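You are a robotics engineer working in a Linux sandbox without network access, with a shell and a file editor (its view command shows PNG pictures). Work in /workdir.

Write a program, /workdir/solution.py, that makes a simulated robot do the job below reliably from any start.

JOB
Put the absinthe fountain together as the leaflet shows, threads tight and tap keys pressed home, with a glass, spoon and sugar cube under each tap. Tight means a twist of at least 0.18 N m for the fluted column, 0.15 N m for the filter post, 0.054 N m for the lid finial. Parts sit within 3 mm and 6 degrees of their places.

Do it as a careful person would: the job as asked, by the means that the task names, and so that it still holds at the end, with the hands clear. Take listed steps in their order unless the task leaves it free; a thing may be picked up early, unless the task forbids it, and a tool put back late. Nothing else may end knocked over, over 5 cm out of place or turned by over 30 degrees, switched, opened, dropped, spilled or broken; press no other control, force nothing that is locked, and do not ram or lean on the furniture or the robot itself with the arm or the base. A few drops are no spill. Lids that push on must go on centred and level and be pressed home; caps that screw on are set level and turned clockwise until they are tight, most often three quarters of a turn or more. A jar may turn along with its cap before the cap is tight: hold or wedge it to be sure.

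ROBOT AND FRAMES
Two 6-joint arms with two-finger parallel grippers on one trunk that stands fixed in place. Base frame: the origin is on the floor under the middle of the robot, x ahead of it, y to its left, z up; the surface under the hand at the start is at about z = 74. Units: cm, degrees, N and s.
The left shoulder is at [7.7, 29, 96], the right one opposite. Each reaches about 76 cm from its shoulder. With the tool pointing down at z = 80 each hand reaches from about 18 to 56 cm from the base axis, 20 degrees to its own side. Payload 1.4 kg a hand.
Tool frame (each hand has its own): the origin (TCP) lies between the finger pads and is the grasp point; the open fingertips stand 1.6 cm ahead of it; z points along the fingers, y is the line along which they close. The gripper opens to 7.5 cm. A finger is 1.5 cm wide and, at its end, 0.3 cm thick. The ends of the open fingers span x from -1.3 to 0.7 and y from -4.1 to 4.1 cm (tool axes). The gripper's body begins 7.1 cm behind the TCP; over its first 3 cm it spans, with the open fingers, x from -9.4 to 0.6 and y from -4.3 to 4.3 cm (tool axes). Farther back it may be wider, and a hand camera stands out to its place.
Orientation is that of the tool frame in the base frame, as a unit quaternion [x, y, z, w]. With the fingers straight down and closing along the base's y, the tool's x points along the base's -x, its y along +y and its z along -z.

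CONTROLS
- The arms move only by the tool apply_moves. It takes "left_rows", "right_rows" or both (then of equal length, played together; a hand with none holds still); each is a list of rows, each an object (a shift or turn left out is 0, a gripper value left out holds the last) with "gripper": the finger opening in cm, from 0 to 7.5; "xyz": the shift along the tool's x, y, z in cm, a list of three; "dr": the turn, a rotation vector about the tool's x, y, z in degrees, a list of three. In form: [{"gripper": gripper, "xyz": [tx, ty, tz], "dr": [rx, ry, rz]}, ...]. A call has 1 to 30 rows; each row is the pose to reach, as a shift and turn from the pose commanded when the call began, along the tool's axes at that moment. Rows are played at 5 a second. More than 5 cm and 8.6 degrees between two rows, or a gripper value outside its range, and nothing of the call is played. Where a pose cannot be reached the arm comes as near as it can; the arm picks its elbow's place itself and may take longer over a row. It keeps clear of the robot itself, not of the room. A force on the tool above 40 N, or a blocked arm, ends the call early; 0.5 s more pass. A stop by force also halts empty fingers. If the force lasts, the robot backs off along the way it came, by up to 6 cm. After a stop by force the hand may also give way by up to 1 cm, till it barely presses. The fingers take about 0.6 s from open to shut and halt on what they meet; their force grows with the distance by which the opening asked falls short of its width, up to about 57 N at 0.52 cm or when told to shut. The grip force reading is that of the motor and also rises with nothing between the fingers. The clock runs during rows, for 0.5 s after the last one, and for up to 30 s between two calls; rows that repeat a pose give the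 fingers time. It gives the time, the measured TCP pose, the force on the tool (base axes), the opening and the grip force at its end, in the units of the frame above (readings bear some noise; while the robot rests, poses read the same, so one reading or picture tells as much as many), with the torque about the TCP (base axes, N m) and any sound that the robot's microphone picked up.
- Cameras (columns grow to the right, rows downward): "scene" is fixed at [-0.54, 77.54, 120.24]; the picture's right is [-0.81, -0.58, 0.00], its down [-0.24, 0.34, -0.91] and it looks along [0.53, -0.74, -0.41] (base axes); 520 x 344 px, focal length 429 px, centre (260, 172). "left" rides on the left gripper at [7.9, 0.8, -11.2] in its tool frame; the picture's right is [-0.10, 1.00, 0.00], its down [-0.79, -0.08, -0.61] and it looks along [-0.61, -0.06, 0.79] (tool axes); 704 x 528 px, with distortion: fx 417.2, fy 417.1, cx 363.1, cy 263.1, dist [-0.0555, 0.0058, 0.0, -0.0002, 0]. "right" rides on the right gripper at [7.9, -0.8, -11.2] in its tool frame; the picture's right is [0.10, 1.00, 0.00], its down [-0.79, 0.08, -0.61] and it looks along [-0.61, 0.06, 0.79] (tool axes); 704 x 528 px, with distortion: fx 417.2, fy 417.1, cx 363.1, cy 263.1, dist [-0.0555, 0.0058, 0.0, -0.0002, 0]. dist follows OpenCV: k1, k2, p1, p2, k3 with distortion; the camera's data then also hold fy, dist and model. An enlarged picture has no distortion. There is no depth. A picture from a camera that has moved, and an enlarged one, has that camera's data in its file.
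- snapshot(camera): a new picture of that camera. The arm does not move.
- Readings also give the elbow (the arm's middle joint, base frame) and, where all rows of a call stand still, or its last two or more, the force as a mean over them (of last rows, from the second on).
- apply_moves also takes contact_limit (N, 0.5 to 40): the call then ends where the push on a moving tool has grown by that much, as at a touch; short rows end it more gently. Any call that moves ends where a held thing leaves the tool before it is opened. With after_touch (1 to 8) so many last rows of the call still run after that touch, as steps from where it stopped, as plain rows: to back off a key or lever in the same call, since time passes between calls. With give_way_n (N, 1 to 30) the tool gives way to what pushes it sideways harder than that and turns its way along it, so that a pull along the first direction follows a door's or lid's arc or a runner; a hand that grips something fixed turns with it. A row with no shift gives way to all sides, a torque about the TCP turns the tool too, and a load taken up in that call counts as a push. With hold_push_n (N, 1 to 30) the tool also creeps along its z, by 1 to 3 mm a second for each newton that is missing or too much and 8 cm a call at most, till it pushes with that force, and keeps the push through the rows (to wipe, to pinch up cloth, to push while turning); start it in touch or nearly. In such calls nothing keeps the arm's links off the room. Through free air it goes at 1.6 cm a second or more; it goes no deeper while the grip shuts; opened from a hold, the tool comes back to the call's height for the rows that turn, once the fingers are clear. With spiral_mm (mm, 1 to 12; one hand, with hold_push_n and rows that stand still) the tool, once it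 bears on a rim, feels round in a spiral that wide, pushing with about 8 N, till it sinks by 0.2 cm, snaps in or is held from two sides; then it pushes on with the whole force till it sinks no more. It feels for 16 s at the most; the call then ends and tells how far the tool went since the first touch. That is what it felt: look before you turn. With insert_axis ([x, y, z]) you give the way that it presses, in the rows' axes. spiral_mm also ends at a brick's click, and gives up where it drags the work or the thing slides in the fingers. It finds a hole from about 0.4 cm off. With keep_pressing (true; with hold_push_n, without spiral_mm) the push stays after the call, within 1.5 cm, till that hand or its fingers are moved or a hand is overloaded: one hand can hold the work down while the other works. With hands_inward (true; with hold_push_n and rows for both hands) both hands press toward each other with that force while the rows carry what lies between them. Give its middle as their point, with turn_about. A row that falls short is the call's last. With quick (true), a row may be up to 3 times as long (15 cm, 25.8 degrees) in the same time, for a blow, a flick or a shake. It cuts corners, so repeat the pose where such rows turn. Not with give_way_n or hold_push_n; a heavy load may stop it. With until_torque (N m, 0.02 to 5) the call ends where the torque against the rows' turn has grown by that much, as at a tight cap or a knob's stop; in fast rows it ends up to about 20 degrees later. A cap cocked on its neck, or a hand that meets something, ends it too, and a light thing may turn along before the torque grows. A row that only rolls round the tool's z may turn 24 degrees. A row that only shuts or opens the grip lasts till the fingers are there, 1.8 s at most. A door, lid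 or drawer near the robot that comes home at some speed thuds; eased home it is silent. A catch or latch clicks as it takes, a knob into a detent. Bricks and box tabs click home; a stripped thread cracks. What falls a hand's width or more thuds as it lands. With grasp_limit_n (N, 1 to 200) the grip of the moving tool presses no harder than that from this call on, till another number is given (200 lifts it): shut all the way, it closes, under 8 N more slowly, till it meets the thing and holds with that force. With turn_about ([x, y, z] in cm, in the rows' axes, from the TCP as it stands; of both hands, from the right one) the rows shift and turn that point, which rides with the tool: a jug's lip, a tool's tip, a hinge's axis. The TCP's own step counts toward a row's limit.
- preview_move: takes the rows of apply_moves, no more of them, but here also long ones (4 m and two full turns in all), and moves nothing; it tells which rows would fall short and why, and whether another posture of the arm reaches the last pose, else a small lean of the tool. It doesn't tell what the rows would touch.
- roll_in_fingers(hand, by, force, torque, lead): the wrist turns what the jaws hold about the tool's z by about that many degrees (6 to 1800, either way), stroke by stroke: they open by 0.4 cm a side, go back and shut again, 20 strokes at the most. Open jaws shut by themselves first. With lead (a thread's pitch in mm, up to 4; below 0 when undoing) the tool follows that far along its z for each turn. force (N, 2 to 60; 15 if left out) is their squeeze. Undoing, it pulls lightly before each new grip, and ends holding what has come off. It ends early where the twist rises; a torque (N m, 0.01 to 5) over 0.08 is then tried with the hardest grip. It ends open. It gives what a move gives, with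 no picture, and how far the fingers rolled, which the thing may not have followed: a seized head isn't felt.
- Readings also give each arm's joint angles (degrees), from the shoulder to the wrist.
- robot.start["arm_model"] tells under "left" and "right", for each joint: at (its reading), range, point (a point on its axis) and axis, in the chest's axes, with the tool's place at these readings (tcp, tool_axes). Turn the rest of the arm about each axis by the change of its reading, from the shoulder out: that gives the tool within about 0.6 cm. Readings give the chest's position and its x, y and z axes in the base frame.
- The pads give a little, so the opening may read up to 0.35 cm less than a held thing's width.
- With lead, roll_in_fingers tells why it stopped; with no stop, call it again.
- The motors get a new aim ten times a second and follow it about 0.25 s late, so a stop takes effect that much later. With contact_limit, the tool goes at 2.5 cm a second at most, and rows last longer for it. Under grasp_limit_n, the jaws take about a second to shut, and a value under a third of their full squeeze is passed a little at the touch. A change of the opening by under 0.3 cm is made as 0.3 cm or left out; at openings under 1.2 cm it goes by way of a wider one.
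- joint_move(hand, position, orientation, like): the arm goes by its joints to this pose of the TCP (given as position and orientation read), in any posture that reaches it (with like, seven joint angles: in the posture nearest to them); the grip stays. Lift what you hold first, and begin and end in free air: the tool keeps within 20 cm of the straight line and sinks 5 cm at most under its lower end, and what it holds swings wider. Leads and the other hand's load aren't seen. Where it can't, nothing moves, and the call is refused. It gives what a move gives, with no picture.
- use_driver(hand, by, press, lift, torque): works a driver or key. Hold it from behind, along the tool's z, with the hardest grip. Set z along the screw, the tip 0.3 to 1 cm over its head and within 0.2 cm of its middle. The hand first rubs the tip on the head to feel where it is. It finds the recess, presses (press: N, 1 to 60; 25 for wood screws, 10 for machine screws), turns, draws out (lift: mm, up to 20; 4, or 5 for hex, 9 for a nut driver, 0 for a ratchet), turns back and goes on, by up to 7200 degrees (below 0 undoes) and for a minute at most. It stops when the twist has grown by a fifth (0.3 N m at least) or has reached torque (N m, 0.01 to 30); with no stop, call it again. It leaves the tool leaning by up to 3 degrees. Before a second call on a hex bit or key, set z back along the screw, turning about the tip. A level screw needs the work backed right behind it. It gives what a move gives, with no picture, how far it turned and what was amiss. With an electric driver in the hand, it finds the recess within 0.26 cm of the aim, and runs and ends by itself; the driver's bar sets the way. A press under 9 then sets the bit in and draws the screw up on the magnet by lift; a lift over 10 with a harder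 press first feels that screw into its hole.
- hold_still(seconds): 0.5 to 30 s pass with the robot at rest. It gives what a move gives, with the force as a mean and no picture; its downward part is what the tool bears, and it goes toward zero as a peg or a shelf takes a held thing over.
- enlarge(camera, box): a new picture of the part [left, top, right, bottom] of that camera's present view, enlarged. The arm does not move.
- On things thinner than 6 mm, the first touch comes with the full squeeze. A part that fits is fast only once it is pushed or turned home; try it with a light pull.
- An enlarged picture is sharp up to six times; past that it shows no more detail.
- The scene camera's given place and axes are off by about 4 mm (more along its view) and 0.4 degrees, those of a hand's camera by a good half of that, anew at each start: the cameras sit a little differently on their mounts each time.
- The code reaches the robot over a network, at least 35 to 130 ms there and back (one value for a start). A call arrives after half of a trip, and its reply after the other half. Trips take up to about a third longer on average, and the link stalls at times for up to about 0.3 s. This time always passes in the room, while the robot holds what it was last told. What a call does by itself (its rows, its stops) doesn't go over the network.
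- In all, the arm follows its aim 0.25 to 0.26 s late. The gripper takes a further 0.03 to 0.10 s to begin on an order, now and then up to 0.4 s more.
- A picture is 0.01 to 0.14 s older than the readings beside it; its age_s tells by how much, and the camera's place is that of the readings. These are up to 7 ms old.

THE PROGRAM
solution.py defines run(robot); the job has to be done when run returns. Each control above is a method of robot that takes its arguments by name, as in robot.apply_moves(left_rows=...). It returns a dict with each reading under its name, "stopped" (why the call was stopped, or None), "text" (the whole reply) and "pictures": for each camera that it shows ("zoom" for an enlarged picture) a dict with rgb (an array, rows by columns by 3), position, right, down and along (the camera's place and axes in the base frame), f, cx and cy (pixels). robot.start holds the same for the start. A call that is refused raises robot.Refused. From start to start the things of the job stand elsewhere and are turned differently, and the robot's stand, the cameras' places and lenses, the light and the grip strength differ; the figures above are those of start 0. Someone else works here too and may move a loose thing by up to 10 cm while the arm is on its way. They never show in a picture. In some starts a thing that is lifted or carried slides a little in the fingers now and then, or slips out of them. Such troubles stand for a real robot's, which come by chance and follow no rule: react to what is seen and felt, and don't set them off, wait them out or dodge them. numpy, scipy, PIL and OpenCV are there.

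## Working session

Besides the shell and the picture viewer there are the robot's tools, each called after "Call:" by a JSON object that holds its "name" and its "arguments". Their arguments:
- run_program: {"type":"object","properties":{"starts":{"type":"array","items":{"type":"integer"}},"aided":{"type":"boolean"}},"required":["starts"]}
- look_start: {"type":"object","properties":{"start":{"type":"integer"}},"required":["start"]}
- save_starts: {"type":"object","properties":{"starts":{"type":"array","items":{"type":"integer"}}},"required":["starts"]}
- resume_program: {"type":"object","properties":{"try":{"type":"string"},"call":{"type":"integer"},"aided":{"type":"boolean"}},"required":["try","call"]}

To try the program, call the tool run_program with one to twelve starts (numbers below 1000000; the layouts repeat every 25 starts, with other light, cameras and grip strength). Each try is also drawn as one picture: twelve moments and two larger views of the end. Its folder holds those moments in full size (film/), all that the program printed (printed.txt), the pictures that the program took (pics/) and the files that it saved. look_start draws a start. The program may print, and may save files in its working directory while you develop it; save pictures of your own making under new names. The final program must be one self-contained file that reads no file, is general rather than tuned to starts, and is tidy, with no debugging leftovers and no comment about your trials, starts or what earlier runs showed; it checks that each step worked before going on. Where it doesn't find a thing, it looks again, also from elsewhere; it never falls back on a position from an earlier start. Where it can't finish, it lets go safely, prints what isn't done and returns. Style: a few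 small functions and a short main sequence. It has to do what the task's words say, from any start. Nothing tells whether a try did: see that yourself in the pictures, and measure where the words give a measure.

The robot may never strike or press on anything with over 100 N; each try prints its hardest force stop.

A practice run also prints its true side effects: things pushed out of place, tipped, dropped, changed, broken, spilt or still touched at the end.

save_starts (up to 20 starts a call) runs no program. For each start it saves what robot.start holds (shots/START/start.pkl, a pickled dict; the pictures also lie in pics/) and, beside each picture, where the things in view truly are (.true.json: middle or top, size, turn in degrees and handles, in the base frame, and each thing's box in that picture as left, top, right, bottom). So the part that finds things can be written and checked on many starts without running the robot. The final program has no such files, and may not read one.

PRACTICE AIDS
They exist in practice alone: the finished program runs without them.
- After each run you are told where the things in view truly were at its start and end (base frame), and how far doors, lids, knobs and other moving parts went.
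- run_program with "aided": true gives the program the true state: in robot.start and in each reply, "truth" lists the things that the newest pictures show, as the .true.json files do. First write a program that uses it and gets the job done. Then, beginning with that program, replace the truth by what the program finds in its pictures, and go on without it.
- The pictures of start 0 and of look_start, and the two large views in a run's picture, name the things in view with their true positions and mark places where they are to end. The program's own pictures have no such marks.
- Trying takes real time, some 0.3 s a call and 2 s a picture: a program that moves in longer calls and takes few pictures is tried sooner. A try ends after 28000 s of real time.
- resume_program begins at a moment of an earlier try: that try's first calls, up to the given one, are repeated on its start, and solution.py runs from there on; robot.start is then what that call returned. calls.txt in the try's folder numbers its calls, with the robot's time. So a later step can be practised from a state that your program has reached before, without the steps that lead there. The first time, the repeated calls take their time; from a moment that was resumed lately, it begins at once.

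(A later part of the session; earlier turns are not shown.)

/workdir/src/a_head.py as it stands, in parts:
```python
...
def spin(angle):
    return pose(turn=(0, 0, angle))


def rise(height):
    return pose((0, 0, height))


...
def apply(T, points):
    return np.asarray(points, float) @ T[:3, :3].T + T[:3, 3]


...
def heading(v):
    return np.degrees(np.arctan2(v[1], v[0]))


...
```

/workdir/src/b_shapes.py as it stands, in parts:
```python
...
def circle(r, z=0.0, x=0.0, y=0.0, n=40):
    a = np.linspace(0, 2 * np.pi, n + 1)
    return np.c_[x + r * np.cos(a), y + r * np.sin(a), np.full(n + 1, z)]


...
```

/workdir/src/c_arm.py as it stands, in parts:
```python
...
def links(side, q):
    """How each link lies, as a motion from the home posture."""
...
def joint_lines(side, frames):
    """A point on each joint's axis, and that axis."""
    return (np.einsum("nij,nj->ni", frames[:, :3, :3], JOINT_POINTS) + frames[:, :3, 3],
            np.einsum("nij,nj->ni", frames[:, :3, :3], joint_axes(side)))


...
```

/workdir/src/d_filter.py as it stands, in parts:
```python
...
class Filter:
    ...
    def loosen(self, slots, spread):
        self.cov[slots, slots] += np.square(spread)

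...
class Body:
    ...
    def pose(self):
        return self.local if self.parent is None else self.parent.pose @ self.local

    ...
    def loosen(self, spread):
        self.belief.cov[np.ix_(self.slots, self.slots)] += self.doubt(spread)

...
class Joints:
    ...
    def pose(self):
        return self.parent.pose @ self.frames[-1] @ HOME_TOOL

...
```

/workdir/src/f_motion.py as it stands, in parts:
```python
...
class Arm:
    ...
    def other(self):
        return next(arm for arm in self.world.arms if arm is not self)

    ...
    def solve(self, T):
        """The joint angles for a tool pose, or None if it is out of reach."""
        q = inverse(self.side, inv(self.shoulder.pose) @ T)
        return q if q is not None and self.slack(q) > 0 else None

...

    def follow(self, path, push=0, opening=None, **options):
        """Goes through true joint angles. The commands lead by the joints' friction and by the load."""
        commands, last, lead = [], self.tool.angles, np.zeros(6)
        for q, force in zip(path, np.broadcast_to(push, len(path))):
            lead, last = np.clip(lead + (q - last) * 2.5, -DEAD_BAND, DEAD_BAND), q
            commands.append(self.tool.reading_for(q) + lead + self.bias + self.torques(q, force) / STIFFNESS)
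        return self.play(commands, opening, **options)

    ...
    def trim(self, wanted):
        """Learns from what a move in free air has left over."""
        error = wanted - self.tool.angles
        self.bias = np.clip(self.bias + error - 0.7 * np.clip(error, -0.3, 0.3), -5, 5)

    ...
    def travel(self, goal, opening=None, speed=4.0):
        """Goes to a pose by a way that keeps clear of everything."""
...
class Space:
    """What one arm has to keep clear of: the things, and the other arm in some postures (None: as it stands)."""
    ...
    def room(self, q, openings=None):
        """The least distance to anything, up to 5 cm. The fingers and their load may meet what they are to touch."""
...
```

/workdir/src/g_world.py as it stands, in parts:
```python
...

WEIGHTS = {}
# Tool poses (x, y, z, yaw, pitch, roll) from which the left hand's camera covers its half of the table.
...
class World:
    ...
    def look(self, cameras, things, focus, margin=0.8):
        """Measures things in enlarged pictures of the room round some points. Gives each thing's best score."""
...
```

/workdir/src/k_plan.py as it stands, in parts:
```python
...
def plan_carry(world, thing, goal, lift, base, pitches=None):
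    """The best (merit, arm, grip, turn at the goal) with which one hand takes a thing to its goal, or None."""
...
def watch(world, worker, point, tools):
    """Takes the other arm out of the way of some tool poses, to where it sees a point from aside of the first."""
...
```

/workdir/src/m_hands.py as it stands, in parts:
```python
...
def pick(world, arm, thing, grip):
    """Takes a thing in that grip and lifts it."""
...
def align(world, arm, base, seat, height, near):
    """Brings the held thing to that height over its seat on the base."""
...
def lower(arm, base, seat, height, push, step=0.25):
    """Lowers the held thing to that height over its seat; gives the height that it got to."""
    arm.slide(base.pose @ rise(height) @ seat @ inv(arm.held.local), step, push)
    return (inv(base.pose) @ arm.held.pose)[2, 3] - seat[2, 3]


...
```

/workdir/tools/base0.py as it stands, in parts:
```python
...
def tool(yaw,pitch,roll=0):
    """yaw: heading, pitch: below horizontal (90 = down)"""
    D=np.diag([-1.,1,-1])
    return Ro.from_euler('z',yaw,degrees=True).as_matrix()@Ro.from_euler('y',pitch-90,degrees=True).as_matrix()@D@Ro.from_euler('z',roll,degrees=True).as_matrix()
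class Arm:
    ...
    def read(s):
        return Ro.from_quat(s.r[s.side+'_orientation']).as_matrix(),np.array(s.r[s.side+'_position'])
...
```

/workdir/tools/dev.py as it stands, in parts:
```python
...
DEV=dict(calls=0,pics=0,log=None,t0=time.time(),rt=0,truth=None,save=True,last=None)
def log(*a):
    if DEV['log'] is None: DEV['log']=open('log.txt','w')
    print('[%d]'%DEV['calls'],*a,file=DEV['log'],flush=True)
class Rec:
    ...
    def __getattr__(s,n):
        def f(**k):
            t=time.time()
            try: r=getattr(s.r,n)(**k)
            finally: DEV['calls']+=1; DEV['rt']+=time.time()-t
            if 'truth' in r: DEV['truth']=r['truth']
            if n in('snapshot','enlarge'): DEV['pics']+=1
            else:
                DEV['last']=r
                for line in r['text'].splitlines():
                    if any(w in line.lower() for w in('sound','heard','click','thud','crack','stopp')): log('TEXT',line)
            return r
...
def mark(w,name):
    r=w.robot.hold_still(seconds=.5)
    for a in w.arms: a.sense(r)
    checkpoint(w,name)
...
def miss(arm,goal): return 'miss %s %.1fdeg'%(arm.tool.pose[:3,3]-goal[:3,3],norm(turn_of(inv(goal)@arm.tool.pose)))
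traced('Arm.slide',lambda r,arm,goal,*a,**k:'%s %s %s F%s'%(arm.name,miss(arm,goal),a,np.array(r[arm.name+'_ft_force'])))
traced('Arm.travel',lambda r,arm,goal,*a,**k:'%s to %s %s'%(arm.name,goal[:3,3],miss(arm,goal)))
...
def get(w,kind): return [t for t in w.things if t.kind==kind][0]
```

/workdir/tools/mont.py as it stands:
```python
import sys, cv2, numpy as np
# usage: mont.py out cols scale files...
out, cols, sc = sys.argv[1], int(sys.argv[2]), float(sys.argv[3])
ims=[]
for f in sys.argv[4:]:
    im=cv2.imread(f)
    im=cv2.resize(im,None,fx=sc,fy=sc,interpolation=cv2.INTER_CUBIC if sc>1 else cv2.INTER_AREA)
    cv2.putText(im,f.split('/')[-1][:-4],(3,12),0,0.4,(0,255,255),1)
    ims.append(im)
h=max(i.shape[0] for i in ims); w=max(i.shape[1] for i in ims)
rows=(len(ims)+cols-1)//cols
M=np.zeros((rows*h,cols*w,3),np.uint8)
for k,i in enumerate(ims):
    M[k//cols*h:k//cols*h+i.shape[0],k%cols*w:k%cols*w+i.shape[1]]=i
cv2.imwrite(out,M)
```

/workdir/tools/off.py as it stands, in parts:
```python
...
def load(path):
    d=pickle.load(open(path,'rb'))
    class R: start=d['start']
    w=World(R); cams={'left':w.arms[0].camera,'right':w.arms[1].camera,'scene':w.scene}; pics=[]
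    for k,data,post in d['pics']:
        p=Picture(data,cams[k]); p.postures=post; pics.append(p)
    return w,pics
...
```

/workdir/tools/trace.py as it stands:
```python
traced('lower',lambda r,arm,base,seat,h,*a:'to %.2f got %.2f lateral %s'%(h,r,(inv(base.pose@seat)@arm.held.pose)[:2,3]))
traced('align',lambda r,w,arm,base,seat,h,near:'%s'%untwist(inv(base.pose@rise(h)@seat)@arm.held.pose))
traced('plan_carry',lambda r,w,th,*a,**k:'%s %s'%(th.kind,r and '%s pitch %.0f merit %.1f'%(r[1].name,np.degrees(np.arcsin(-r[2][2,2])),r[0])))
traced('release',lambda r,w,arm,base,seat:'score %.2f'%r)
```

```bash
cd /workdir; sed -n '/CHECKPOINT stock/,$p' runs/012_start0/log.txt; python3 tools/mont.py tmp/a.png 4 0.42 runs/012_start0/ov/*.jpg
```

```text
[47] CHECKPOINT stock
[47] plan_carry foot left pitch 55 merit 0.8
[48] travel right to [46.31 -1.77 84.27] miss [ 0.05 -0.23 -0.12] 0.5deg
[49] travel left to [39.49 11.74 80.26] miss [-0.02  0.06  0.08] 0.2deg
[50]   see left foot 0.60 n=198 shift [-0.    0.04  0.14] turn 0.3
[51] slide left miss [-0.04  0.04  0.04] 0.1deg (1.0,) F[-1.   1.6  3.4]
[52]   see left foot 0.59 n=200 shift [-0.03 -0.02  0.04] turn 0.2
[53] slide left miss [-0.04  0.05  0.  ] 0.1deg (1.0,) F[-0.9  1.3  1.3]
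[54] grip left (0, 25) -> 2.54 22.4N
[55] slide left miss [-0.47  0.25 -0.52] 1.3deg (0.5,) F[-0.2  0.1 -3. ]
[56]   see left foot 0.56 n=180 shift [0.02 0.04 0.01] turn 0.7
[57] travel left to [52.36  8.11 82.87] miss [-0.6   0.09 -0.64] 1.5deg
[58]   see left plinth 0.72 n=33 shift [-0.2  -0.02 -0.07] turn 0.2
[58]   see left foot 0.57 n=181 shift [-0.  0.  0.] turn 0.5
[59]   see right plinth 0.65 n=84 shift [ 0.16 -0.19 -0.11] turn 0.3
[59]   see right foot 0.62 n=138 shift [0.18 0.16 0.02] turn 0.9
[60] slide left miss [-0.11  0.23 -0.29] 0.8deg (1.0,) F[ 0.2 -0.4 -0.5]
[61] slide left miss [-0.09  0.1  -0.21] 0.4deg (1.0,) F[ 2.8 -1.1 -0.9]
[62] slide left miss [-0.09  0.09 -0.2 ] 0.4deg (1.0,) F[ 1.  -0.7 -1.8]
[63] slide left miss [-0.05 -0.01 -0.14] 0.3deg (1.0,) F[ 1.4  0.1 -1.4]
[64] slide left miss [-0.05 -0.03 -0.13] 0.2deg (1.0,) F[ 3.  -2.  -1.1]
[65]   see left plinth 0.70 n=40 shift [ 0.08  0.04 -0.01] turn 0.1
[65]   see left foot 0.56 n=179 shift [-0.01 -0.02  0.1 ] turn 0.2
[66]   see right plinth 0.69 n=64 shift [-0.   -0.03  0.02] turn 0.1
[66]   see right foot 0.62 n=164 shift [-0.03 -0.01 -0.05] turn 0.2
[67] slide left miss [-0.04 -0.03 -0.07] 0.2deg (1.0,) F[-2.9  1.1 -0.8]
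[68]   see left plinth 0.74 n=40 shift [ 0.06 -0.01 -0.01] turn 0.1
[68]   see left foot 0.55 n=179 shift [-0.01 -0.01  0.07] turn 0.1
[69]   see right plinth 0.66 n=69 shift [-0.   -0.02  0.02] turn 0.1
[69]   see right foot 0.64 n=158 shift [-0.02  0.01 -0.03] turn 0.2
[70] slide left miss [-0.04  0.06 -0.14] 0.1deg (1.0,) F[ 1.7 -1.2 -2.1]
[71] slide left miss [-0.03  0.04 -0.14] 0.1deg (1.0,) F[-7.1  2.1 -2.2]
[72] slide left miss [-0.01  0.03 -0.03] 0.0deg (1.0,) F[ 2.2 -0.2 -2.5]
[73]   see left plinth 0.73 n=41 shift [ 0.04  0.02 -0.01] turn 0.1
[73]   see left foot 0.54 n=175 shift [-0.   -0.01  0.06] turn 0.1
[74]   see right plinth 0.65 n=70 shift [-0.   -0.02  0.02] turn 0.1
[74]   see right foot 0.63 n=158 shift [-0.01 -0.   -0.03] turn 0.1
[74] align [ 0.02  0.    0.   -0.02  0.01 -0.04]
[75] slide left miss [-0.12  0.06 -0.34] 0.3deg (0.25, 1.5) F[ 0.5 -1.4 -0.7]
[75] lower to 2.50 got 2.16 lateral [-0.13  0.07]
[76] slide left miss [-0.13  0.11 -0.08] 0.4deg (0.4, 3) F[-5.3  1.9  4.6]
[76] lower to 0.00 got -0.08 lateral [-0.15  0.13]
[78] grip left (3.6,) -> 3.63 0.1N
[79] slide left miss [ 0.73 -0.28  0.74] 1.8deg (0.7,) F[ 2.1 -0.2  0.4]
[80]   see left plinth 0.51 n=52 shift [ 0.   -0.01 -0.04] turn 0.3
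[80]   see left foot 0.62 n=184 shift [-0.    0.14 -0.16] turn 0.2
[81]   see right plinth 0.64 n=58 shift [ 0.02 -0.01  0.02] turn 0.1
[81]   see right foot 0.53 n=200 shift [-0.04  0.02 -0.02] turn 0.3
[81] release score 0.62
[82] CHECKPOINT foot
```

View /workdir/tmp/a.png

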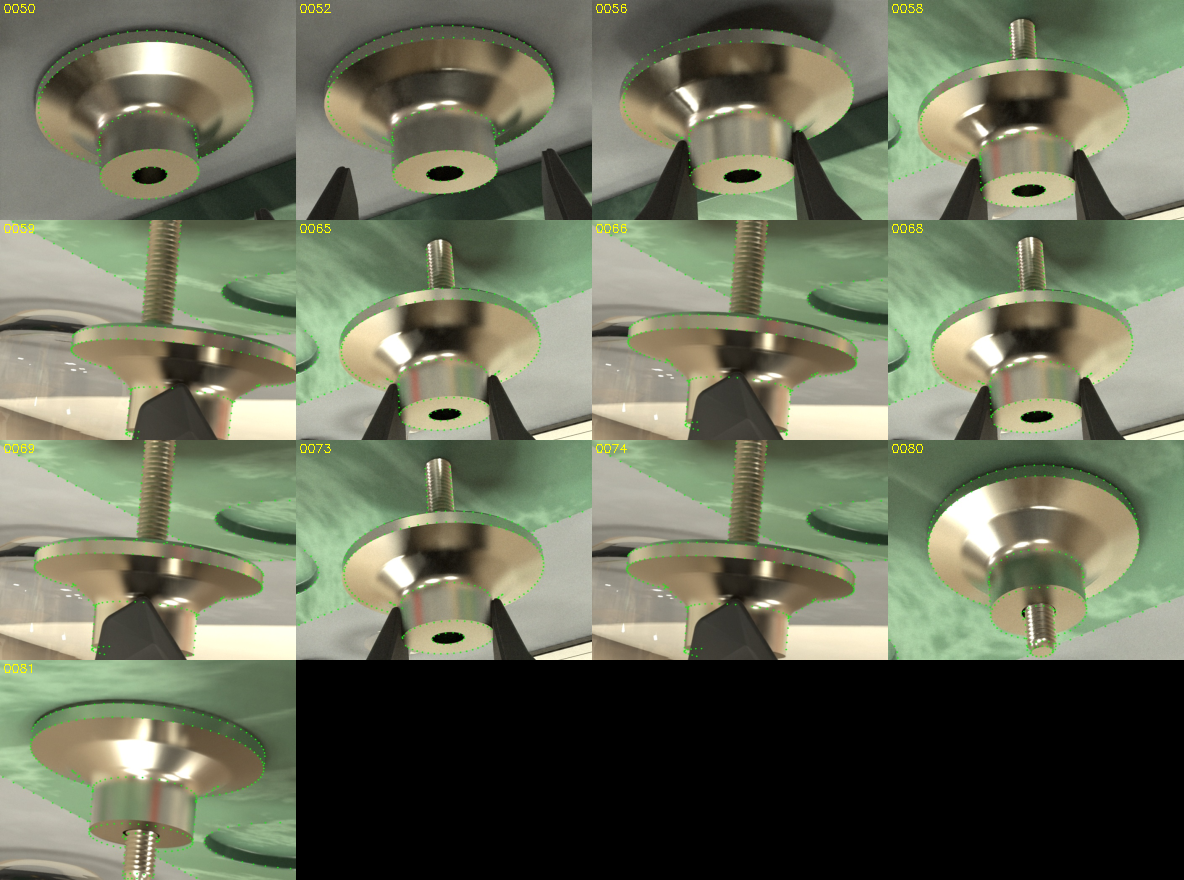

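```bash
cd /workdir; sed -i 's/^WEIGHTS = {}/WEIGHTS = {"foot": 1.3, "column": 2.0}/' src/g_world.py; cat > solution.py <<'E'
exec(open('/workdir/tools/dev.py').read())
@guard
def run(w):
    pl=get(w,'plinth'); col=get(w,'column'); seat=rise(3.8); entry=1.2
    _, arm, grip, turn = plan_carry(w, col, pl.pose @ seat, entry + 1, pl)
    seat = seat @ spin(turn); goal = pl.pose @ seat
    watch(w, arm, goal[:3, 3] + entry * UP, [rise(entry) @ goal @ grip, goal @ grip, col.pose @ grip])
    pick(w, arm, col, grip)
    arm.travel(pl.pose @ rise(entry + 1) @ seat @ inv(col.local))
    col.loosen([2, 2, 2, 0.15, 0.05, 0.15])
    align(w, arm, pl, seat, entry + 0.35, 0.08)
    w.seat=seat
    mark(w,'above')
    for h,push in((.8,0),(.4,1),(.4,4)):
        print(h,push,lower(arm, pl, seat, h, push))
        w.look([arm.other.camera],[pl,col],goal[:3,3]+np.r_[circle(2,2),circle(2,-1)])
    mark(w,'on')
E
```

```text
(no output)
```

Call:
{"name": "resume_program", "arguments": {"try": "012_start0", "call": 82}}

```text
start 0: the program ran to its end; ended at 171 s after 28 calls; force stops 0; side effects: af column is still touched; picture: runs/013_start0/film.png
truly, at the start (base frame, cm): marble plinth middle [54.0, 7.0, 76.5], turned -90.0 degrees; bell foot middle [43.0, 9.7, 75.1], turned 174.0 degrees; green knop middle [65.6, 1.1, 74.8], turned 30.0 degrees; tap crosspiece middle [33.5, 8.0, 75.5], turned 76.0 degrees; rubber gasket middle [42.3, -1.2, 75.6], turned -101.0 degrees; fountain bowl middle [69.8, 25.1, 78.5], turned 88.0 degrees; domed lid middle [48.4, 39.9, 76.2], turned 90.0 degrees; pewter saucer middle [37.9, -9.8, 74.7], turned 92.0 degrees; absinthe glass middle [61.0, -21.5, 79.2], turned 178.0 degrees; slotted spoon middle [34.7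, -26.3, 75.6], turned -86.0 degrees; sugar cube middle [44.7, 15.4, 74.7], turned 108.0 degrees; pewter saucer middle [70.6, -23.9, 74.7], turned -114.0 degrees; absinthe glass middle [68.4, -6.5, 79.2], turned 103.0 degrees; slotted spoon middle [40.1, -25.9, 75.6], turned -86.0 degrees; sugar cube middle [66.1, 11.7, 74.7], turned -121.0 degrees; fluted column middle [37.0, 41.2, 84.6], turned -90.0 degrees
truly, at the end (base frame, cm): marble plinth middle [54.0, 7.0, 76.5], turned -90.0 degrees; bell foot middle [54.0, 7.0, 76.7], turned 176.0 degrees; green knop middle [65.6, 1.1, 74.8], turned 30.0 degrees; tap crosspiece middle [33.5, 8.0, 75.5], turned 76.0 degrees; rubber gasket middle [42.3, -1.2, 75.6], turned -101.0 degrees; fountain bowl middle [69.8, 25.1, 78.5], turned 88.0 degrees; domed lid middle [48.4, 39.9, 76.2], turned 90.0 degrees; pewter saucer middle [37.9, -9.8, 74.7], turned 92.0 degrees; absinthe glass middle [61.0, -21.5, 79.2], turned 178.0 degrees; slotted spoon middle [34.7, -26.3, 75.6], turned -86.0 degrees; sugar cube middle [44.7, 15.4, 74.7], turned 108.0 degrees; pewter saucer middle [70.6, -23.9, 74.7], turned -114.0 degrees; absinthe glass middle [68.4, -6.5, 79.2], turned 103.0 degrees; slotted spoon middle [40.1, -25.9, 75.6], turned -86.0 degrees; sugar cube middle [66.1, 11.7, 74.7], turned -121.0 degrees; fluted column middle [54.0, 7.0, 87.1], turned -134.0 degrees
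resumed 012_start0/ck_foot_82.pkl
ck above 103; 0.8 0 0.8219262251598538
0.4 1 0.6199987918016463
0.4 4 0.47970149901770487
ck on 110; calls 110 pics 11 real 101 robot 27
```

```bash
cd /workdir; cat runs/013_start0/log.txt | cut -c1-110; python3 tools/mont.py tmp/a.png 4 0.42 runs/013_start0/ov/*.jpg
```

```text
[82] plan_carry column left pitch 45 merit 0.5
[83] travel left to [32.45 41.19 89.59] miss [ 0.12 -0.07  0.11] 0.8deg
[84]   see left column 0.57 n=187 shift [-0.19  0.18  0.11] turn 0.2
[85] slide left miss [-0.16 -0.03 -0.12] 0.3deg (1.0,) F[-1.7 -0.4  0.8]
[86]   see left column 0.53 n=180 shift [ 0.06  0.09 -0.11] turn 0.1
[87] slide left miss [-0.03 -0.02  0.02] 0.4deg (1.0,) F[-1.7 -0.9  1. ]
[88] grip left (0, 30) -> 2.73 28.2N
[89] slide left miss [ 0.04 -0.03  0.16] 0.5deg (0.5,) F[ 1.3 -0.1 -3.4]
[90]   see left column 0.61 n=157 shift [ 0.01  0.07 -0.05] turn 0.5
[91] travel left to [52.45  8.05 90.67] miss [-0.03 -0.04  0.33] 0.2deg
[92]   see right plinth 0.58 n=80 shift [-0.02  0.01 -0.01] turn 0.1
[92]   see right column 0.39 n=60 shift [0.04 0.06 0.03] turn 0.6
[93] slide left miss [-0.   -0.11  0.18] 0.3deg (1.0,) F[-0.2 -0.3 -1.2]
[94] slide left miss [0.06 0.08 0.17] 0.3deg (1.0,) F[ 0.4 -0.8 -0.2]
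[95] slide left miss [0.06 0.09 0.15] 0.3deg (1.0,) F[-0.7  1.  -1.1]
[96] slide left miss [-0.06 -0.01 -0.02] 0.2deg (1.0,) F[-2.3  1.6 -2.7]
[97] slide left miss [ 0.08 -0.06  0.07] 0.4deg (1.0,) F[ 0.7 -0.5 -0.3]
[98]   see left plinth 0.00 n=0 shift [0. 0. 0.] turn 0.0
[98]   see left column 0.79 n=32 shift [-0.02  0.    0.01] turn 0.3
[99]   see right plinth 0.56 n=80 shift [-0.02 -0.03  0.02] turn 0.1
[99]   see right column 0.41 n=69 shift [-0.02 -0.02  0.07] turn 0.1
[100] slide left miss [0.03 0.01 0.07] 0.2deg (1.0,) F[-1.5  0.  -2.2]
[101]   see left plinth 0.00 n=0 shift [0. 0. 0.] turn 0.0
[101]   see left column 0.79 n=35 shift [-0. -0. -0.] turn 0.1
[102]   see right plinth 0.57 n=80 shift [-0.01 -0.01  0.01] turn 0.0
[102]   see right column 0.44 n=69 shift [-0.01  0.    0.06] turn 0.1
[102] align [-0.04 -0.   -0.16 -0.04  0.01  0.07]
[103] CHECKPOINT above
[104] slide left miss [0.06 0.03 0.02] 0.1deg (0.25, 0) F[ 0.6  0.  -0.4]
[104] lower to 0.80 got 0.82 lateral [-0.04  0.01]
[105]   see right plinth 0.74 n=44 shift [-0.01  0.    0.  ] turn 0.1
[105]   see right column 0.38 n=70 shift [-0.01  0.06  0.12] turn 0.1
[106] slide left miss [0.07 0.   0.22] 0.2deg (0.25, 1) F[ 1.1 -0.1  2.1]
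[106] lower to 0.40 got 0.62 lateral [-0.06  0.07]
[107]   see right plinth 0.73 n=43 shift [-0. -0.  0.] turn 0.0
[107]   see right column 0.34 n=73 shift [ 0.04 -0.07 -0.07] turn 0.2
[108] slide left miss [-0.02 -0.01  0.08] 0.2deg (0.25, 4) F[-1.   0.2  3.3]
[108] lower to 0.40 got 0.48 lateral [ 0.03 -0.03]
[109]   see right plinth 0.77 n=40 shift [-0. -0.  0.] turn 0.1
[109]   see right column 0.34 n=73 shift [-0.05  0.03  0.07] turn 0.2
[110] CHECKPOINT on
```

View /workdir/tmp/a.png

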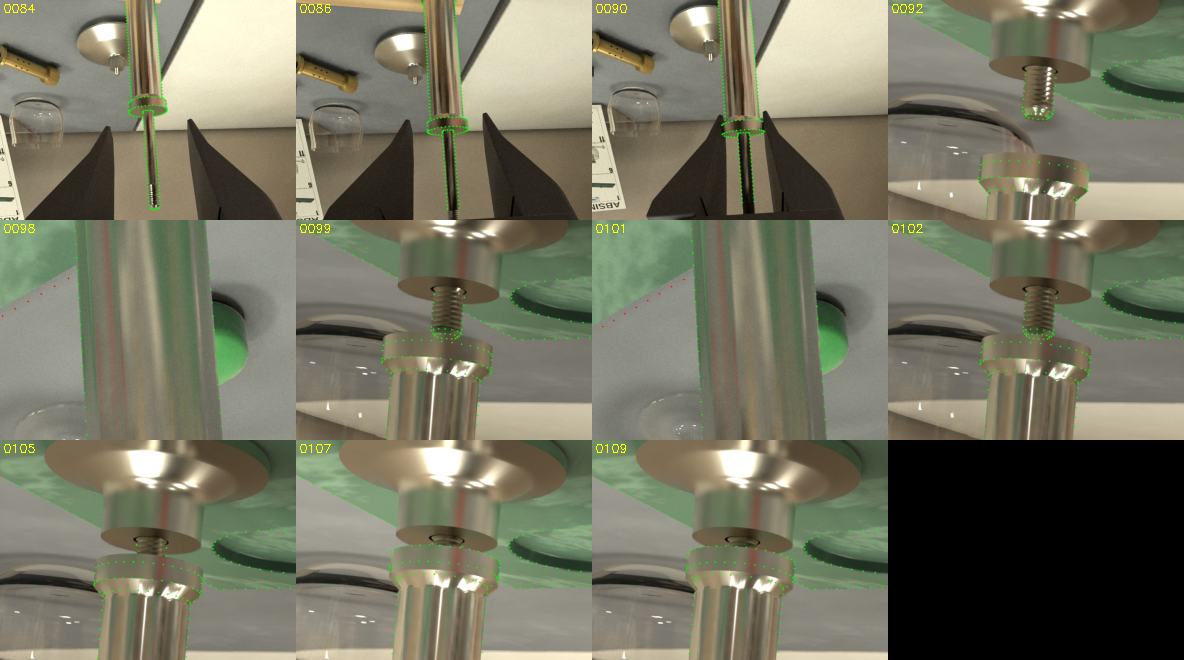

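```bash
cd /workdir; python3 - <<'E'
s=open('src/f_motion.py').read()
s=s.replace('''    def follow(self, path, push=0, opening=None, **options):
        """Goes through true joint angles. The commands lead by the joints' friction and by the load."""
        commands, last, lead = [], self.tool.angles, np.zeros(6)
''','''    def follow(self, path, push=0, opening=None, grip_first=False, **options):
        """Goes through true joint angles. The commands lead by the joints' friction and by the load."""
        commands, last, lead = [self.command] * grip_first, self.tool.angles, np.zeros(6)
''')
open('src/f_motion.py','w').write(s)
E
sed -i 's/"column": 2.0/"column": 1.7/' src/g_world.py
cat > solution.py <<'E'
exec(open('/workdir/tools/dev.py').read())
def wrench(arm):
    r=DEV['last']; return 'F%s T%s'%(np.array(r[arm.name+'_ft_force']),np.array(r[arm.name+'_torque']))
@guard
def run(w):
    pl=get(w,'plinth'); col=get(w,'column'); arm=w.arms[0]; grip=inv(col.local); seat=w.seat
    sp=Space(arm,touching=[col]); sp.load=sp.load[:0]
    ok=[a for a in range(-120,121,5) if (q:=arm.solve(pl.pose@seat@spin(a)@grip)) is not None and sp.room(q,[3.6])>.4]
    print(ok)
    h=.5; a0=0; lo,hi=max(min(ok),-40),min(max(ok),45)
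    arc=lambda a,b:[arm.solve(pl.pose@rise(h)@seat@spin(x)@grip) for x in np.r_[np.linspace(a,b,int(abs(a-b)/6)+2),b]]
    tot=0
    for i in range(22):
        arm.held=None
        arm.follow(arc(a0,lo),1.5,0,True,grasp_limit_n=8 if i else 30); tot+=a0-lo
        T=arm.tool.pose; a=heading((inv(pl.pose@seat)@T@inv(grip))[:,0])
        s='%d tot %d end %.1f lag %s w %.2f %s'%(i,tot,a-lo,arm.solve(pl.pose@rise(h)@seat@spin(lo)@grip)-arm.tool.angles,arm.opening,wrench(arm))
        p=arc(lo,hi); arm.follow(p,0,3.8,True); arm.trim(p[-1]); a0=hi
        col.put(pl,rise(h)@seat,[.5,.5,0,.05,.05,.1])
        w.look([arm.other.camera],[pl,col],apply(pl.pose,np.r_[circle(2,5.8),circle(2,2.8)]))
        log(s,'h %.3f'%(col.local[2,3]-3.8)); h=float(np.clip(col.local[2,3]-3.8,0,.5))
        if i==0: mark(w,'first')
    mark(w,'screwed')
E
```

```text
(no output)
```

Call:
{"name": "resume_program", "arguments": {"try": "013_start0", "call": 110}}

```text
start 0: the program ran to its end; ended at 379 s after 68 calls; force stops 0; side effects: none; picture: runs/014_start0/film.png
truly, at the start (base frame, cm): marble plinth middle [54.0, 7.0, 76.5], turned -90.0 degrees; bell foot middle [43.0, 9.7, 75.1], turned 174.0 degrees; green knop middle [65.6, 1.1, 74.8], turned 30.0 degrees; tap crosspiece middle [33.5, 8.0, 75.5], turned 76.0 degrees; rubber gasket middle [42.3, -1.2, 75.6], turned -101.0 degrees; fountain bowl middle [69.8, 25.1, 78.5], turned 88.0 degrees; domed lid middle [48.4, 39.9, 76.2], turned 90.0 degrees; pewter saucer middle [37.9, -9.8, 74.7], turned 92.0 degrees; absinthe glass middle [61.0, -21.5, 79.2], turned 178.0 degrees; slotted spoon middle [34.7, -26.3, 75.6], turned -86.0 degrees; sugar cube middle [44.7, 15.4, 74.7], turned 108.0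 degrees; pewter saucer middle [70.6, -23.9, 74.7], turned -114.0 degrees; absinthe glass middle [68.4, -6.5, 79.2], turned 103.0 degrees; slotted spoon middle [40.1, -25.9, 75.6], turned -86.0 degrees; sugar cube middle [66.1, 11.7, 74.7], turned -121.0 degrees; fluted column middle [37.0, 41.2, 84.6], turned -90.0 degrees
truly, at the end (base frame, cm): marble plinth middle [54.0, 7.0, 76.5], turned -90.0 degrees; bell foot middle [54.0, 7.0, 76.7], turned 176.0 degrees; green knop middle [65.6, 1.1, 74.8], turned 30.0 degrees; tap crosspiece middle [33.5, 8.0, 75.5], turned 76.0 degrees; rubber gasket middle [42.3, -1.2, 75.6], turned -101.0 degrees; fountain bowl middle [69.8, 25.1, 78.5], turned 88.0 degrees; domed lid middle [48.4, 39.9, 76.2], turned 90.0 degrees; pewter saucer middle [37.9, -9.8, 74.7], turned 92.0 degrees; absinthe glass middle [61.0, -21.5, 79.2], turned 178.0 degrees; slotted spoon middle [34.7, -26.3, 75.6], turned -86.0 degrees; sugar cube middle [44.7, 15.4, 74.7], turned 108.0 degrees; pewter saucer middle [70.6, -23.9, 74.7], turned -114.0 degrees; absinthe glass middle [68.4, -6.5, 79.2], turned 103.0 degrees; slotted spoon middle [40.1, -25.9, 75.6], turned -86.0 degrees; sugar cube middle [66.1, 11.7, 74.7], turned -121.0 degrees; fluted column middle [54.0, 7.0, 86.6], turned -137.0 degrees
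resumed 013_start0/ck_on_110.pkl
[-75, -70, -65, -60, -55, -50, -45, -40, -35, -30, -25, -20, -15, -10, -5, 0, 5, 10, 15, 20, 25, 30, 35, 40, 45, 50, 55]
ck first 114; ck screwed 178; calls 178 pics 22 real 214 robot 185
```

```bash
cd /workdir; grep -E "tot|TEXT" runs/014_start0/log.txt | cut -c1-170; python3 tools/mont.py tmp/a.png 6 0.28 runs/014_start0/ov/*.jpg
```

```text
[113] 0 tot 40 end -0.2 lag [-0.19 -0.04  0.34 -0.24  0.06 -0.02] w 2.73 F[ 8.1 -2.3  2.1] T[-0.03  0.18  0.05] h 0.504
[117] 1 tot 125 end -0.1 lag [-0.18 -0.26  0.12 -0.04 -0.34  0.08] w 2.77 F[-4.9 -0.1 -0.4] T[-0.06 -0.04  0.05] h 0.449
[120] 2 tot 210 end -0.1 lag [-0.14 -0.24  0.07 -0.15 -0.23  0.17] w 2.77 F[-3.6  0.6  0.8] T[ 0.   -0.16  0.08] h 0.425
[123] 3 tot 295 end 0.3 lag [-0.16 -0.09  0.01 -0.29 -0.62 -0.13] w 2.77 F[-8.8  1.2  1. ] T[ 0.04 -0.11  0.15] h 0.407
[126] 4 tot 380 end 0.0 lag [-0.18 -0.19  0.08 -0.27 -0.32 -0.02] w 2.77 F[-4.   2.3  0.3] T[-0.03 -0.08  0.08] h 0.417
[129] 5 tot 465 end 0.3 lag [-0.19 -0.18  0.08 -0.14 -0.41 -0.32] w 2.77 F[-6.6  1.4  0.1] T[-0.04 -0.13  0.08] h 0.380
[132] 6 tot 550 end 0.0 lag [-0.31 -0.2   0.12 -0.38 -0.43 -0.13] w 2.77 F[-12.3   2.6   0.3] T[-0.06 -0.1   0.06] h 0.327
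[135] 7 tot 635 end -0.1 lag [-0.37 -0.03 -0.09  0.02 -0.41 -0.03] w 2.77 F[-12.1   2.4   0.9] T[-0.04 -0.08  0.07] h 0.283
[138] 8 tot 720 end 0.1 lag [-0.22  0.1  -0.03 -0.36 -0.53 -0.02] w 2.73 F[-4.1  1.5  1.5] T[-0.03 -0.09  0.02] h 0.299
[141] 9 tot 805 end 0.1 lag [-0.13  0.13 -0.26 -0.05 -0.41 -0.03] w 2.73 F[-2.8  0.1  1.4] T[ 0.01 -0.05  0.03] h 0.279
[144] 10 tot 890 end 0.2 lag [-0.2  -0.02  0.02 -0.22 -0.44 -0.21] w 2.77 F[-3.1  0.7  1. ] T[ 0.02 -0.03  0.02] h 0.241
[147] 11 tot 975 end 0.3 lag [-0.32 -0.16  0.19 -0.37 -0.81 -0.23] w 2.77 F[-4.7  1.2  0.1] T[ 0.04 -0.11  0.09] h 0.187
[150] 12 tot 1060 end 0.2 lag [-0.31 -0.24  0.5  -0.83 -0.73 -0.22] w 2.73 F[-12.5   2.6   0.1] T[-0.01 -0.18  0.09] h 0.029
[153] 13 tot 1145 end 0.3 lag [-0.22  0.12 -0.   -0.26 -0.51 -0.32] w 2.77 F[-1.5  0.6  1. ] T[0.02 0.08 0.06] h 0.129
[156] 14 tot 1230 end 0.0 lag [-0.24 -0.06 -0.21 -0.05 -0.61  0.08] w 2.77 F[-4.   0.1  0.3] T[-0.02 -0.07  0.03] h 0.108
[159] 15 tot 1315 end 0.5 lag [-0.26  0.27 -0.65  0.57 -0.72 -0.51] w 2.77 F[-1.3 -0.3  1.1] T[-0.01  0.06  0.05] h 0.092
[162] 16 tot 1400 end 0.3 lag [-0.22  0.04 -0.2   0.06 -0.61 -0.32] w 2.73 F[-3.8  0.2  1.6] T[-0.04 -0.09  0.03] h 0.212
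[165] 17 tot 1485 end 0.0 lag [-0.24 -0.39 -0.14  0.02 -0.52 -0.02] w 2.77 F[-11.    2.3   0.4] T[-0.09 -0.15 -0.01] h 0.205
[168] 18 tot 1570 end 0.4 lag [-0.16 -0.42  0.21 -0.38 -0.71 -0.22] w 2.77 F[-12.5   2.3   0.8] T[ 0.01 -0.17  0.18] h 0.189
[171] 19 tot 1655 end 0.6 lag [-0.19 -0.07 -0.5   0.57 -0.63 -0.71] w 2.77 F[-3.2  0.5  0.9] T[ 0.   -0.07  0.09] h 0.186
[174] 20 tot 1740 end 0.3 lag [-0.26 -0.43  0.15 -0.21 -0.71 -0.21] w 2.77 F[-7.3  1.   0.5] T[-0.01 -0.11  0.1 ] h 0.188
[177] 21 tot 1825 end 0.6 lag [-0.31 -0.16 -0.28  0.49 -0.83 -0.71] w 2.77 F[-3.8 -0.2  0.2] T[-0.04  0.01  0.13] h 0.188
```

View /workdir/tmp/a.png

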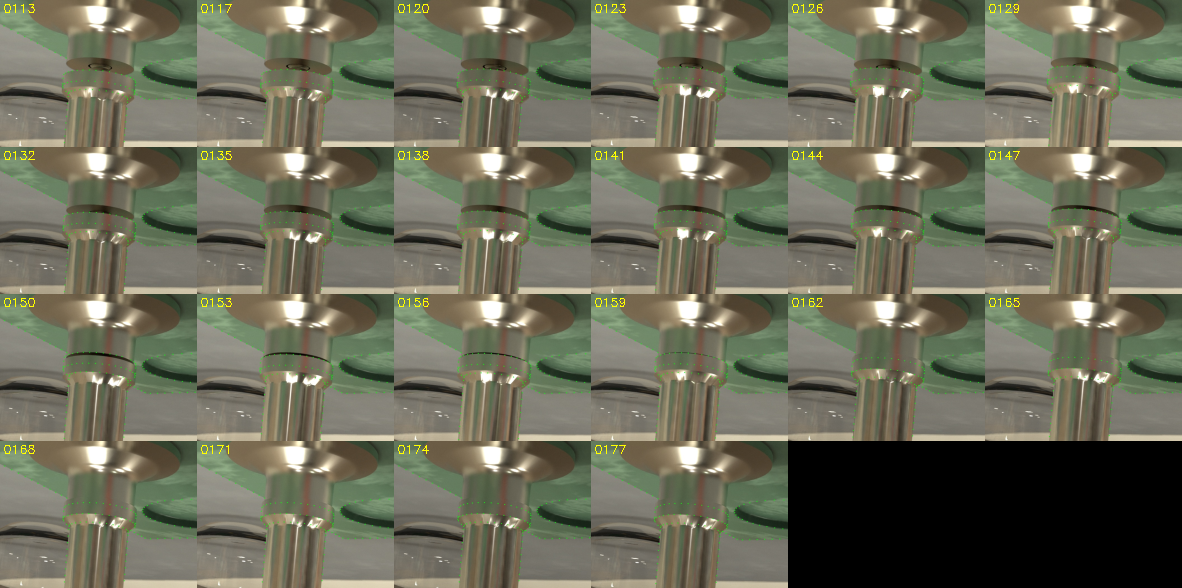

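```bash
cd /workdir
cat > solution.py <<'E'
exec(open('/workdir/tools/dev.py').read())
def wrench(arm):
    r=DEV['last']; return 'F%s T%s'%(np.array(r[arm.name+'_ft_force']),np.array(r[arm.name+'_torque']))
@guard
def run(w):
    pl=get(w,'plinth'); col=get(w,'column'); arm=w.arms[0]; seat=w.seat
    grip=inv(pl.pose@seat@spin(45))@arm.tool.pose; grip=spin(heading(grip[:,2]))@HOLDS['column'].grip(45,0)
    arc=lambda a,b:[arm.solve(pl.pose@seat@spin(x)@grip) for x in np.r_[np.linspace(a,b,int(abs(a-b)/5)+2),b,b]]
    arm.follow(arc(45,15))
    for F in (0,8,12,16,20,26,32,40,57):
        for rep in range(2 if F<21 else 1):
            arm.follow(arc(15,-15),0,0 if F else 3.8,True,grasp_limit_n=max(F,1))
            q=arm.solve(pl.pose@seat@spin(-15)@grip); lag=arm.command-arm.tool.read
            fr=links(1,arm.tool.angles); pts,ax=joint_lines(1,fr); p=apply(fr[-1]@HOME_TOOL,apply(inv(grip),(0,0,10.3)))
            J=np.c_[np.cross(ax,p-pts)/100,ax]; wr=np.linalg.solve(J,lag*STIFFNESS)
            s='F %d/%.1f w %.2f lag %s wr %s %s'%(F,DEV['last']['left_grasp_force'],arm.opening,lag,wr[3:],wrench(arm))
            p=arc(-15,15); arm.follow(p,0,3.8,True); arm.trim(p[-1])
            w.robot.snapshot(camera='scene')
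            log(s,[(t['name'][:6],t['yaw'],t['centre'][2]) for t in DEV['truth'] if t['name'] in('fluted column','marble plinth','bell foot')])
E
sed -i "s/if 'truth' in r: DEV\['truth'\]=r\['truth'\]/if 'truth' in r: DEV['truth']=r['truth']['things'] if isinstance(r['truth'],dict) else r['truth']/" tools/dev.py
```

```text
(no output)
```

Call:
{"name": "resume_program", "arguments": {"try": "014_start0", "call": 178, "aided": true}}

```text
start 0: the program ran to its end; ended at 470 s after 43 calls; force stops 0; side effects: none; picture: runs/015_start0/film.png
truly, at the start (base frame, cm): marble plinth middle [54.0, 7.0, 76.5], turned -90.0 degrees; bell foot middle [43.0, 9.7, 75.1], turned 174.0 degrees; green knop middle [65.6, 1.1, 74.8], turned 30.0 degrees; tap crosspiece middle [33.5, 8.0, 75.5], turned 76.0 degrees; rubber gasket middle [42.3, -1.2, 75.6], turned -101.0 degrees; fountain bowl middle [69.8, 25.1, 78.5], turned 88.0 degrees; domed lid middle [48.4, 39.9, 76.2], turned 90.0 degrees; pewter saucer middle [37.9, -9.8, 74.7], turned 92.0 degrees; absinthe glass middle [61.0, -21.5, 79.2], turned 178.0 degrees; slotted spoon middle [34.7, -26.3, 75.6], turned -86.0 degrees; sugar cube middle [44.7, 15.4, 74.7], turned 108.0 degrees; pewter saucer middle [70.6, -23.9, 74.7], turned -114.0 degrees; absinthe glass middle [68.4, -6.5, 79.2], turned 103.0 degrees; slotted spoon middle [40.1, -25.9, 75.6], turned -86.0 degrees; sugar cube middle [66.1, 11.7, 74.7], turned -121.0 degrees; fluted column middle [37.0, 41.2, 84.6], turned -90.0 degrees
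truly, at the end (base frame, cm): marble plinth middle [54.0, 7.0, 76.5], turned -90.0 degrees; bell foot middle [54.0, 7.0, 76.7], turned 176.0 degrees; green knop middle [65.6, 1.1, 74.8], turned 30.0 degrees; tap crosspiece middle [33.5, 8.0, 75.5], turned 76.0 degrees; rubber gasket middle [42.3, -1.2, 75.6], turned -101.0 degrees; fountain bowl middle [69.8, 25.1, 78.5], turned 88.0 degrees; domed lid middle [48.4, 39.9, 76.2], turned 90.0 degrees; pewter saucer middle [37.9, -9.8, 74.7], turned 92.0 degrees; absinthe glass middle [61.0, -21.5, 79.2], turned 178.0 degrees; slotted spoon middle [34.7, -26.3, 75.6], turned -86.0 degrees; sugar cube middle [44.7, 15.4, 74.7], turned 108.0 degrees; pewter saucer middle [70.6, -23.9, 74.7], turned -114.0 degrees; absinthe glass middle [68.4, -6.5, 79.2], turned 103.0 degrees; slotted spoon middle [40.1, -25.9, 75.6], turned -86.0 degrees; sugar cube middle [66.1, 11.7, 74.7], turned -121.0 degrees; fluted column middle [54.0, 7.0, 86.6], turned -153.0 degrees
resumed 014_start0/ck_screwed_178.pkl
calls 221 pics 14 real 247 robot 71
```

```bash
cd /workdir; cut -c1-260 runs/015_start0/log.txt
```

```text
[182] F 0/0.2 w 3.78 lag [-0.15  0.46 -0.32  0.22 -0.22 -0.31] wr [ 0.32  0.98 -0.38] F[-1.6  0.   0.3] T[-0.01 -0.03  0.02] [('marble', -90.0, 76.5), ('bell f', 176.0, 76.7), ('fluted', -137.0, 86.6)]
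[185] F 0/0.1 w 3.78 lag [-0.11  0.24 -0.15  0.09 -0.05 -0.26] wr [ 0.15  0.46 -0.2 ] F[-0.7  0.5 -0.5] T[-0.02  0.02  0.01] [('marble', -90.0, 76.5), ('bell f', 176.0, 76.7), ('fluted', -137.0, 86.6)]
[188] F 8/7.5 w 2.77 lag [-0.    0.37 -0.2   0.2  -0.88 -0.78] wr [ 0.19  0.71 -0.43] F[-4.4 -0.1  0.2] T[-0.02 -0.06  0.13] [('marble', -90.0, 76.5), ('bell f', 176.0, 76.7), ('fluted', -137.0, 86.6)]
[191] F 8/7.7 w 2.77 lag [-0.03  0.4  -0.24  0.1  -0.89 -0.73] wr [ 0.19  0.77 -0.44] F[-2.1  1.2  0.5] T[-0.02 -0.04  0.15] [('marble', -90.0, 76.5), ('bell f', 176.0, 76.7), ('fluted', -137.0, 86.6)]
[194] F 12/10.1 w 2.77 lag [-0.05  0.47 -0.5   0.57 -0.82 -0.85] wr [ 0.52  1.41 -0.62] F[-1.6  1.1  0.5] T[0.02 0.13 0.13] [('marble', -90.0, 76.5), ('bell f', 176.0, 76.7), ('fluted', -137.0, 86.6)]
[197] F 12/10.4 w 2.77 lag [-0.02  0.42 -0.17  0.12 -0.76 -1.08] wr [ 0.2   0.66 -0.46] F[-5.6  1.  -1.5] T[-0.05 -0.13  0.17] [('marble', -90.0, 76.5), ('bell f', 176.0, 76.7), ('fluted', -137.0, 86.6)]
[200] F 16/11.5 w 2.77 lag [-0.08  0.43 -0.31  0.3  -0.97 -1.1 ] wr [ 0.29  0.98 -0.58] F[-2.4  0.  -0.9] T[-0.07 -0.03  0.15] [('marble', -90.0, 76.5), ('bell f', 176.0, 76.7), ('fluted', -137.0, 86.6)]
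[203] F 16/10.9 w 2.77 lag [-0.01  0.55 -0.15  0.33 -0.79 -0.95] wr [ 0.24  0.77 -0.47] F[-4.1  0.4 -0.7] T[-0.04 -0.01  0.17] [('marble', -90.0, 76.5), ('bell f', 176.0, 76.7), ('fluted', -137.0, 86.6)]
[206] F 20/18.4 w 2.77 lag [-0.03  0.53 -0.54  0.67 -1.07 -1.42] wr [ 0.6   1.56 -0.77] F[-2.5  0.8 -0.6] T[-0.1   0.05  0.23] [('marble', -90.0, 76.5), ('bell f', 176.0, 76.7), ('fluted', -141.0, 86.6)]
[209] F 20/17.0 w 2.73 lag [ 0.01  0.51 -0.46  0.7  -0.85 -1.4 ] wr [ 0.58  1.38 -0.7 ] F[-2.6  0.  -0.3] T[-0.07  0.01  0.19] [('marble', -90.0, 76.5), ('bell f', 176.0, 76.7), ('fluted', -141.0, 86.6)]
[212] F 26/22.1 w 2.73 lag [-0.08  0.57 -0.74  1.15 -1.27 -1.93] wr [ 0.84  2.07 -1.02] F[-2.4  0.5 -0.4] T[-0.09  0.07  0.26] [('marble', -90.0, 76.5), ('bell f', 176.0, 76.7), ('fluted', -143.0, 86.6)]
[215] F 32/28.2 w 2.73 lag [-0.06  0.51 -0.39  0.85 -1.07 -1.68] wr [ 0.5   1.33 -0.77] F[-2.9 -0.6 -0.6] T[-0.06  0.07  0.25] [('marble', -90.0, 76.5), ('bell f', 176.0, 76.7), ('fluted', -144.0, 86.6)]
[218] F 40/34.4 w 2.73 lag [ 0.04  0.4  -0.16  0.52 -0.89 -1.5 ] wr [ 0.29  0.73 -0.55] F[-2.7  0.2 -0.7] T[-0.03  0.08  0.24] [('marble', -90.0, 76.5), ('bell f', 176.0, 76.7), ('fluted', -147.0, 86.6)]
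[221] F 57/57.0 w 2.69 lag [-0.21  0.33 -0.22  0.55 -1.83 -3.06] wr [ 0.17  0.85 -1.  ] F[-11.4   2.4  -0.2] T[-0.15 -0.01  0.54] [('marble', -90.0, 76.5), ('bell f', 176.0, 76.7), ('fluted', -153.0, 86.6)]
```

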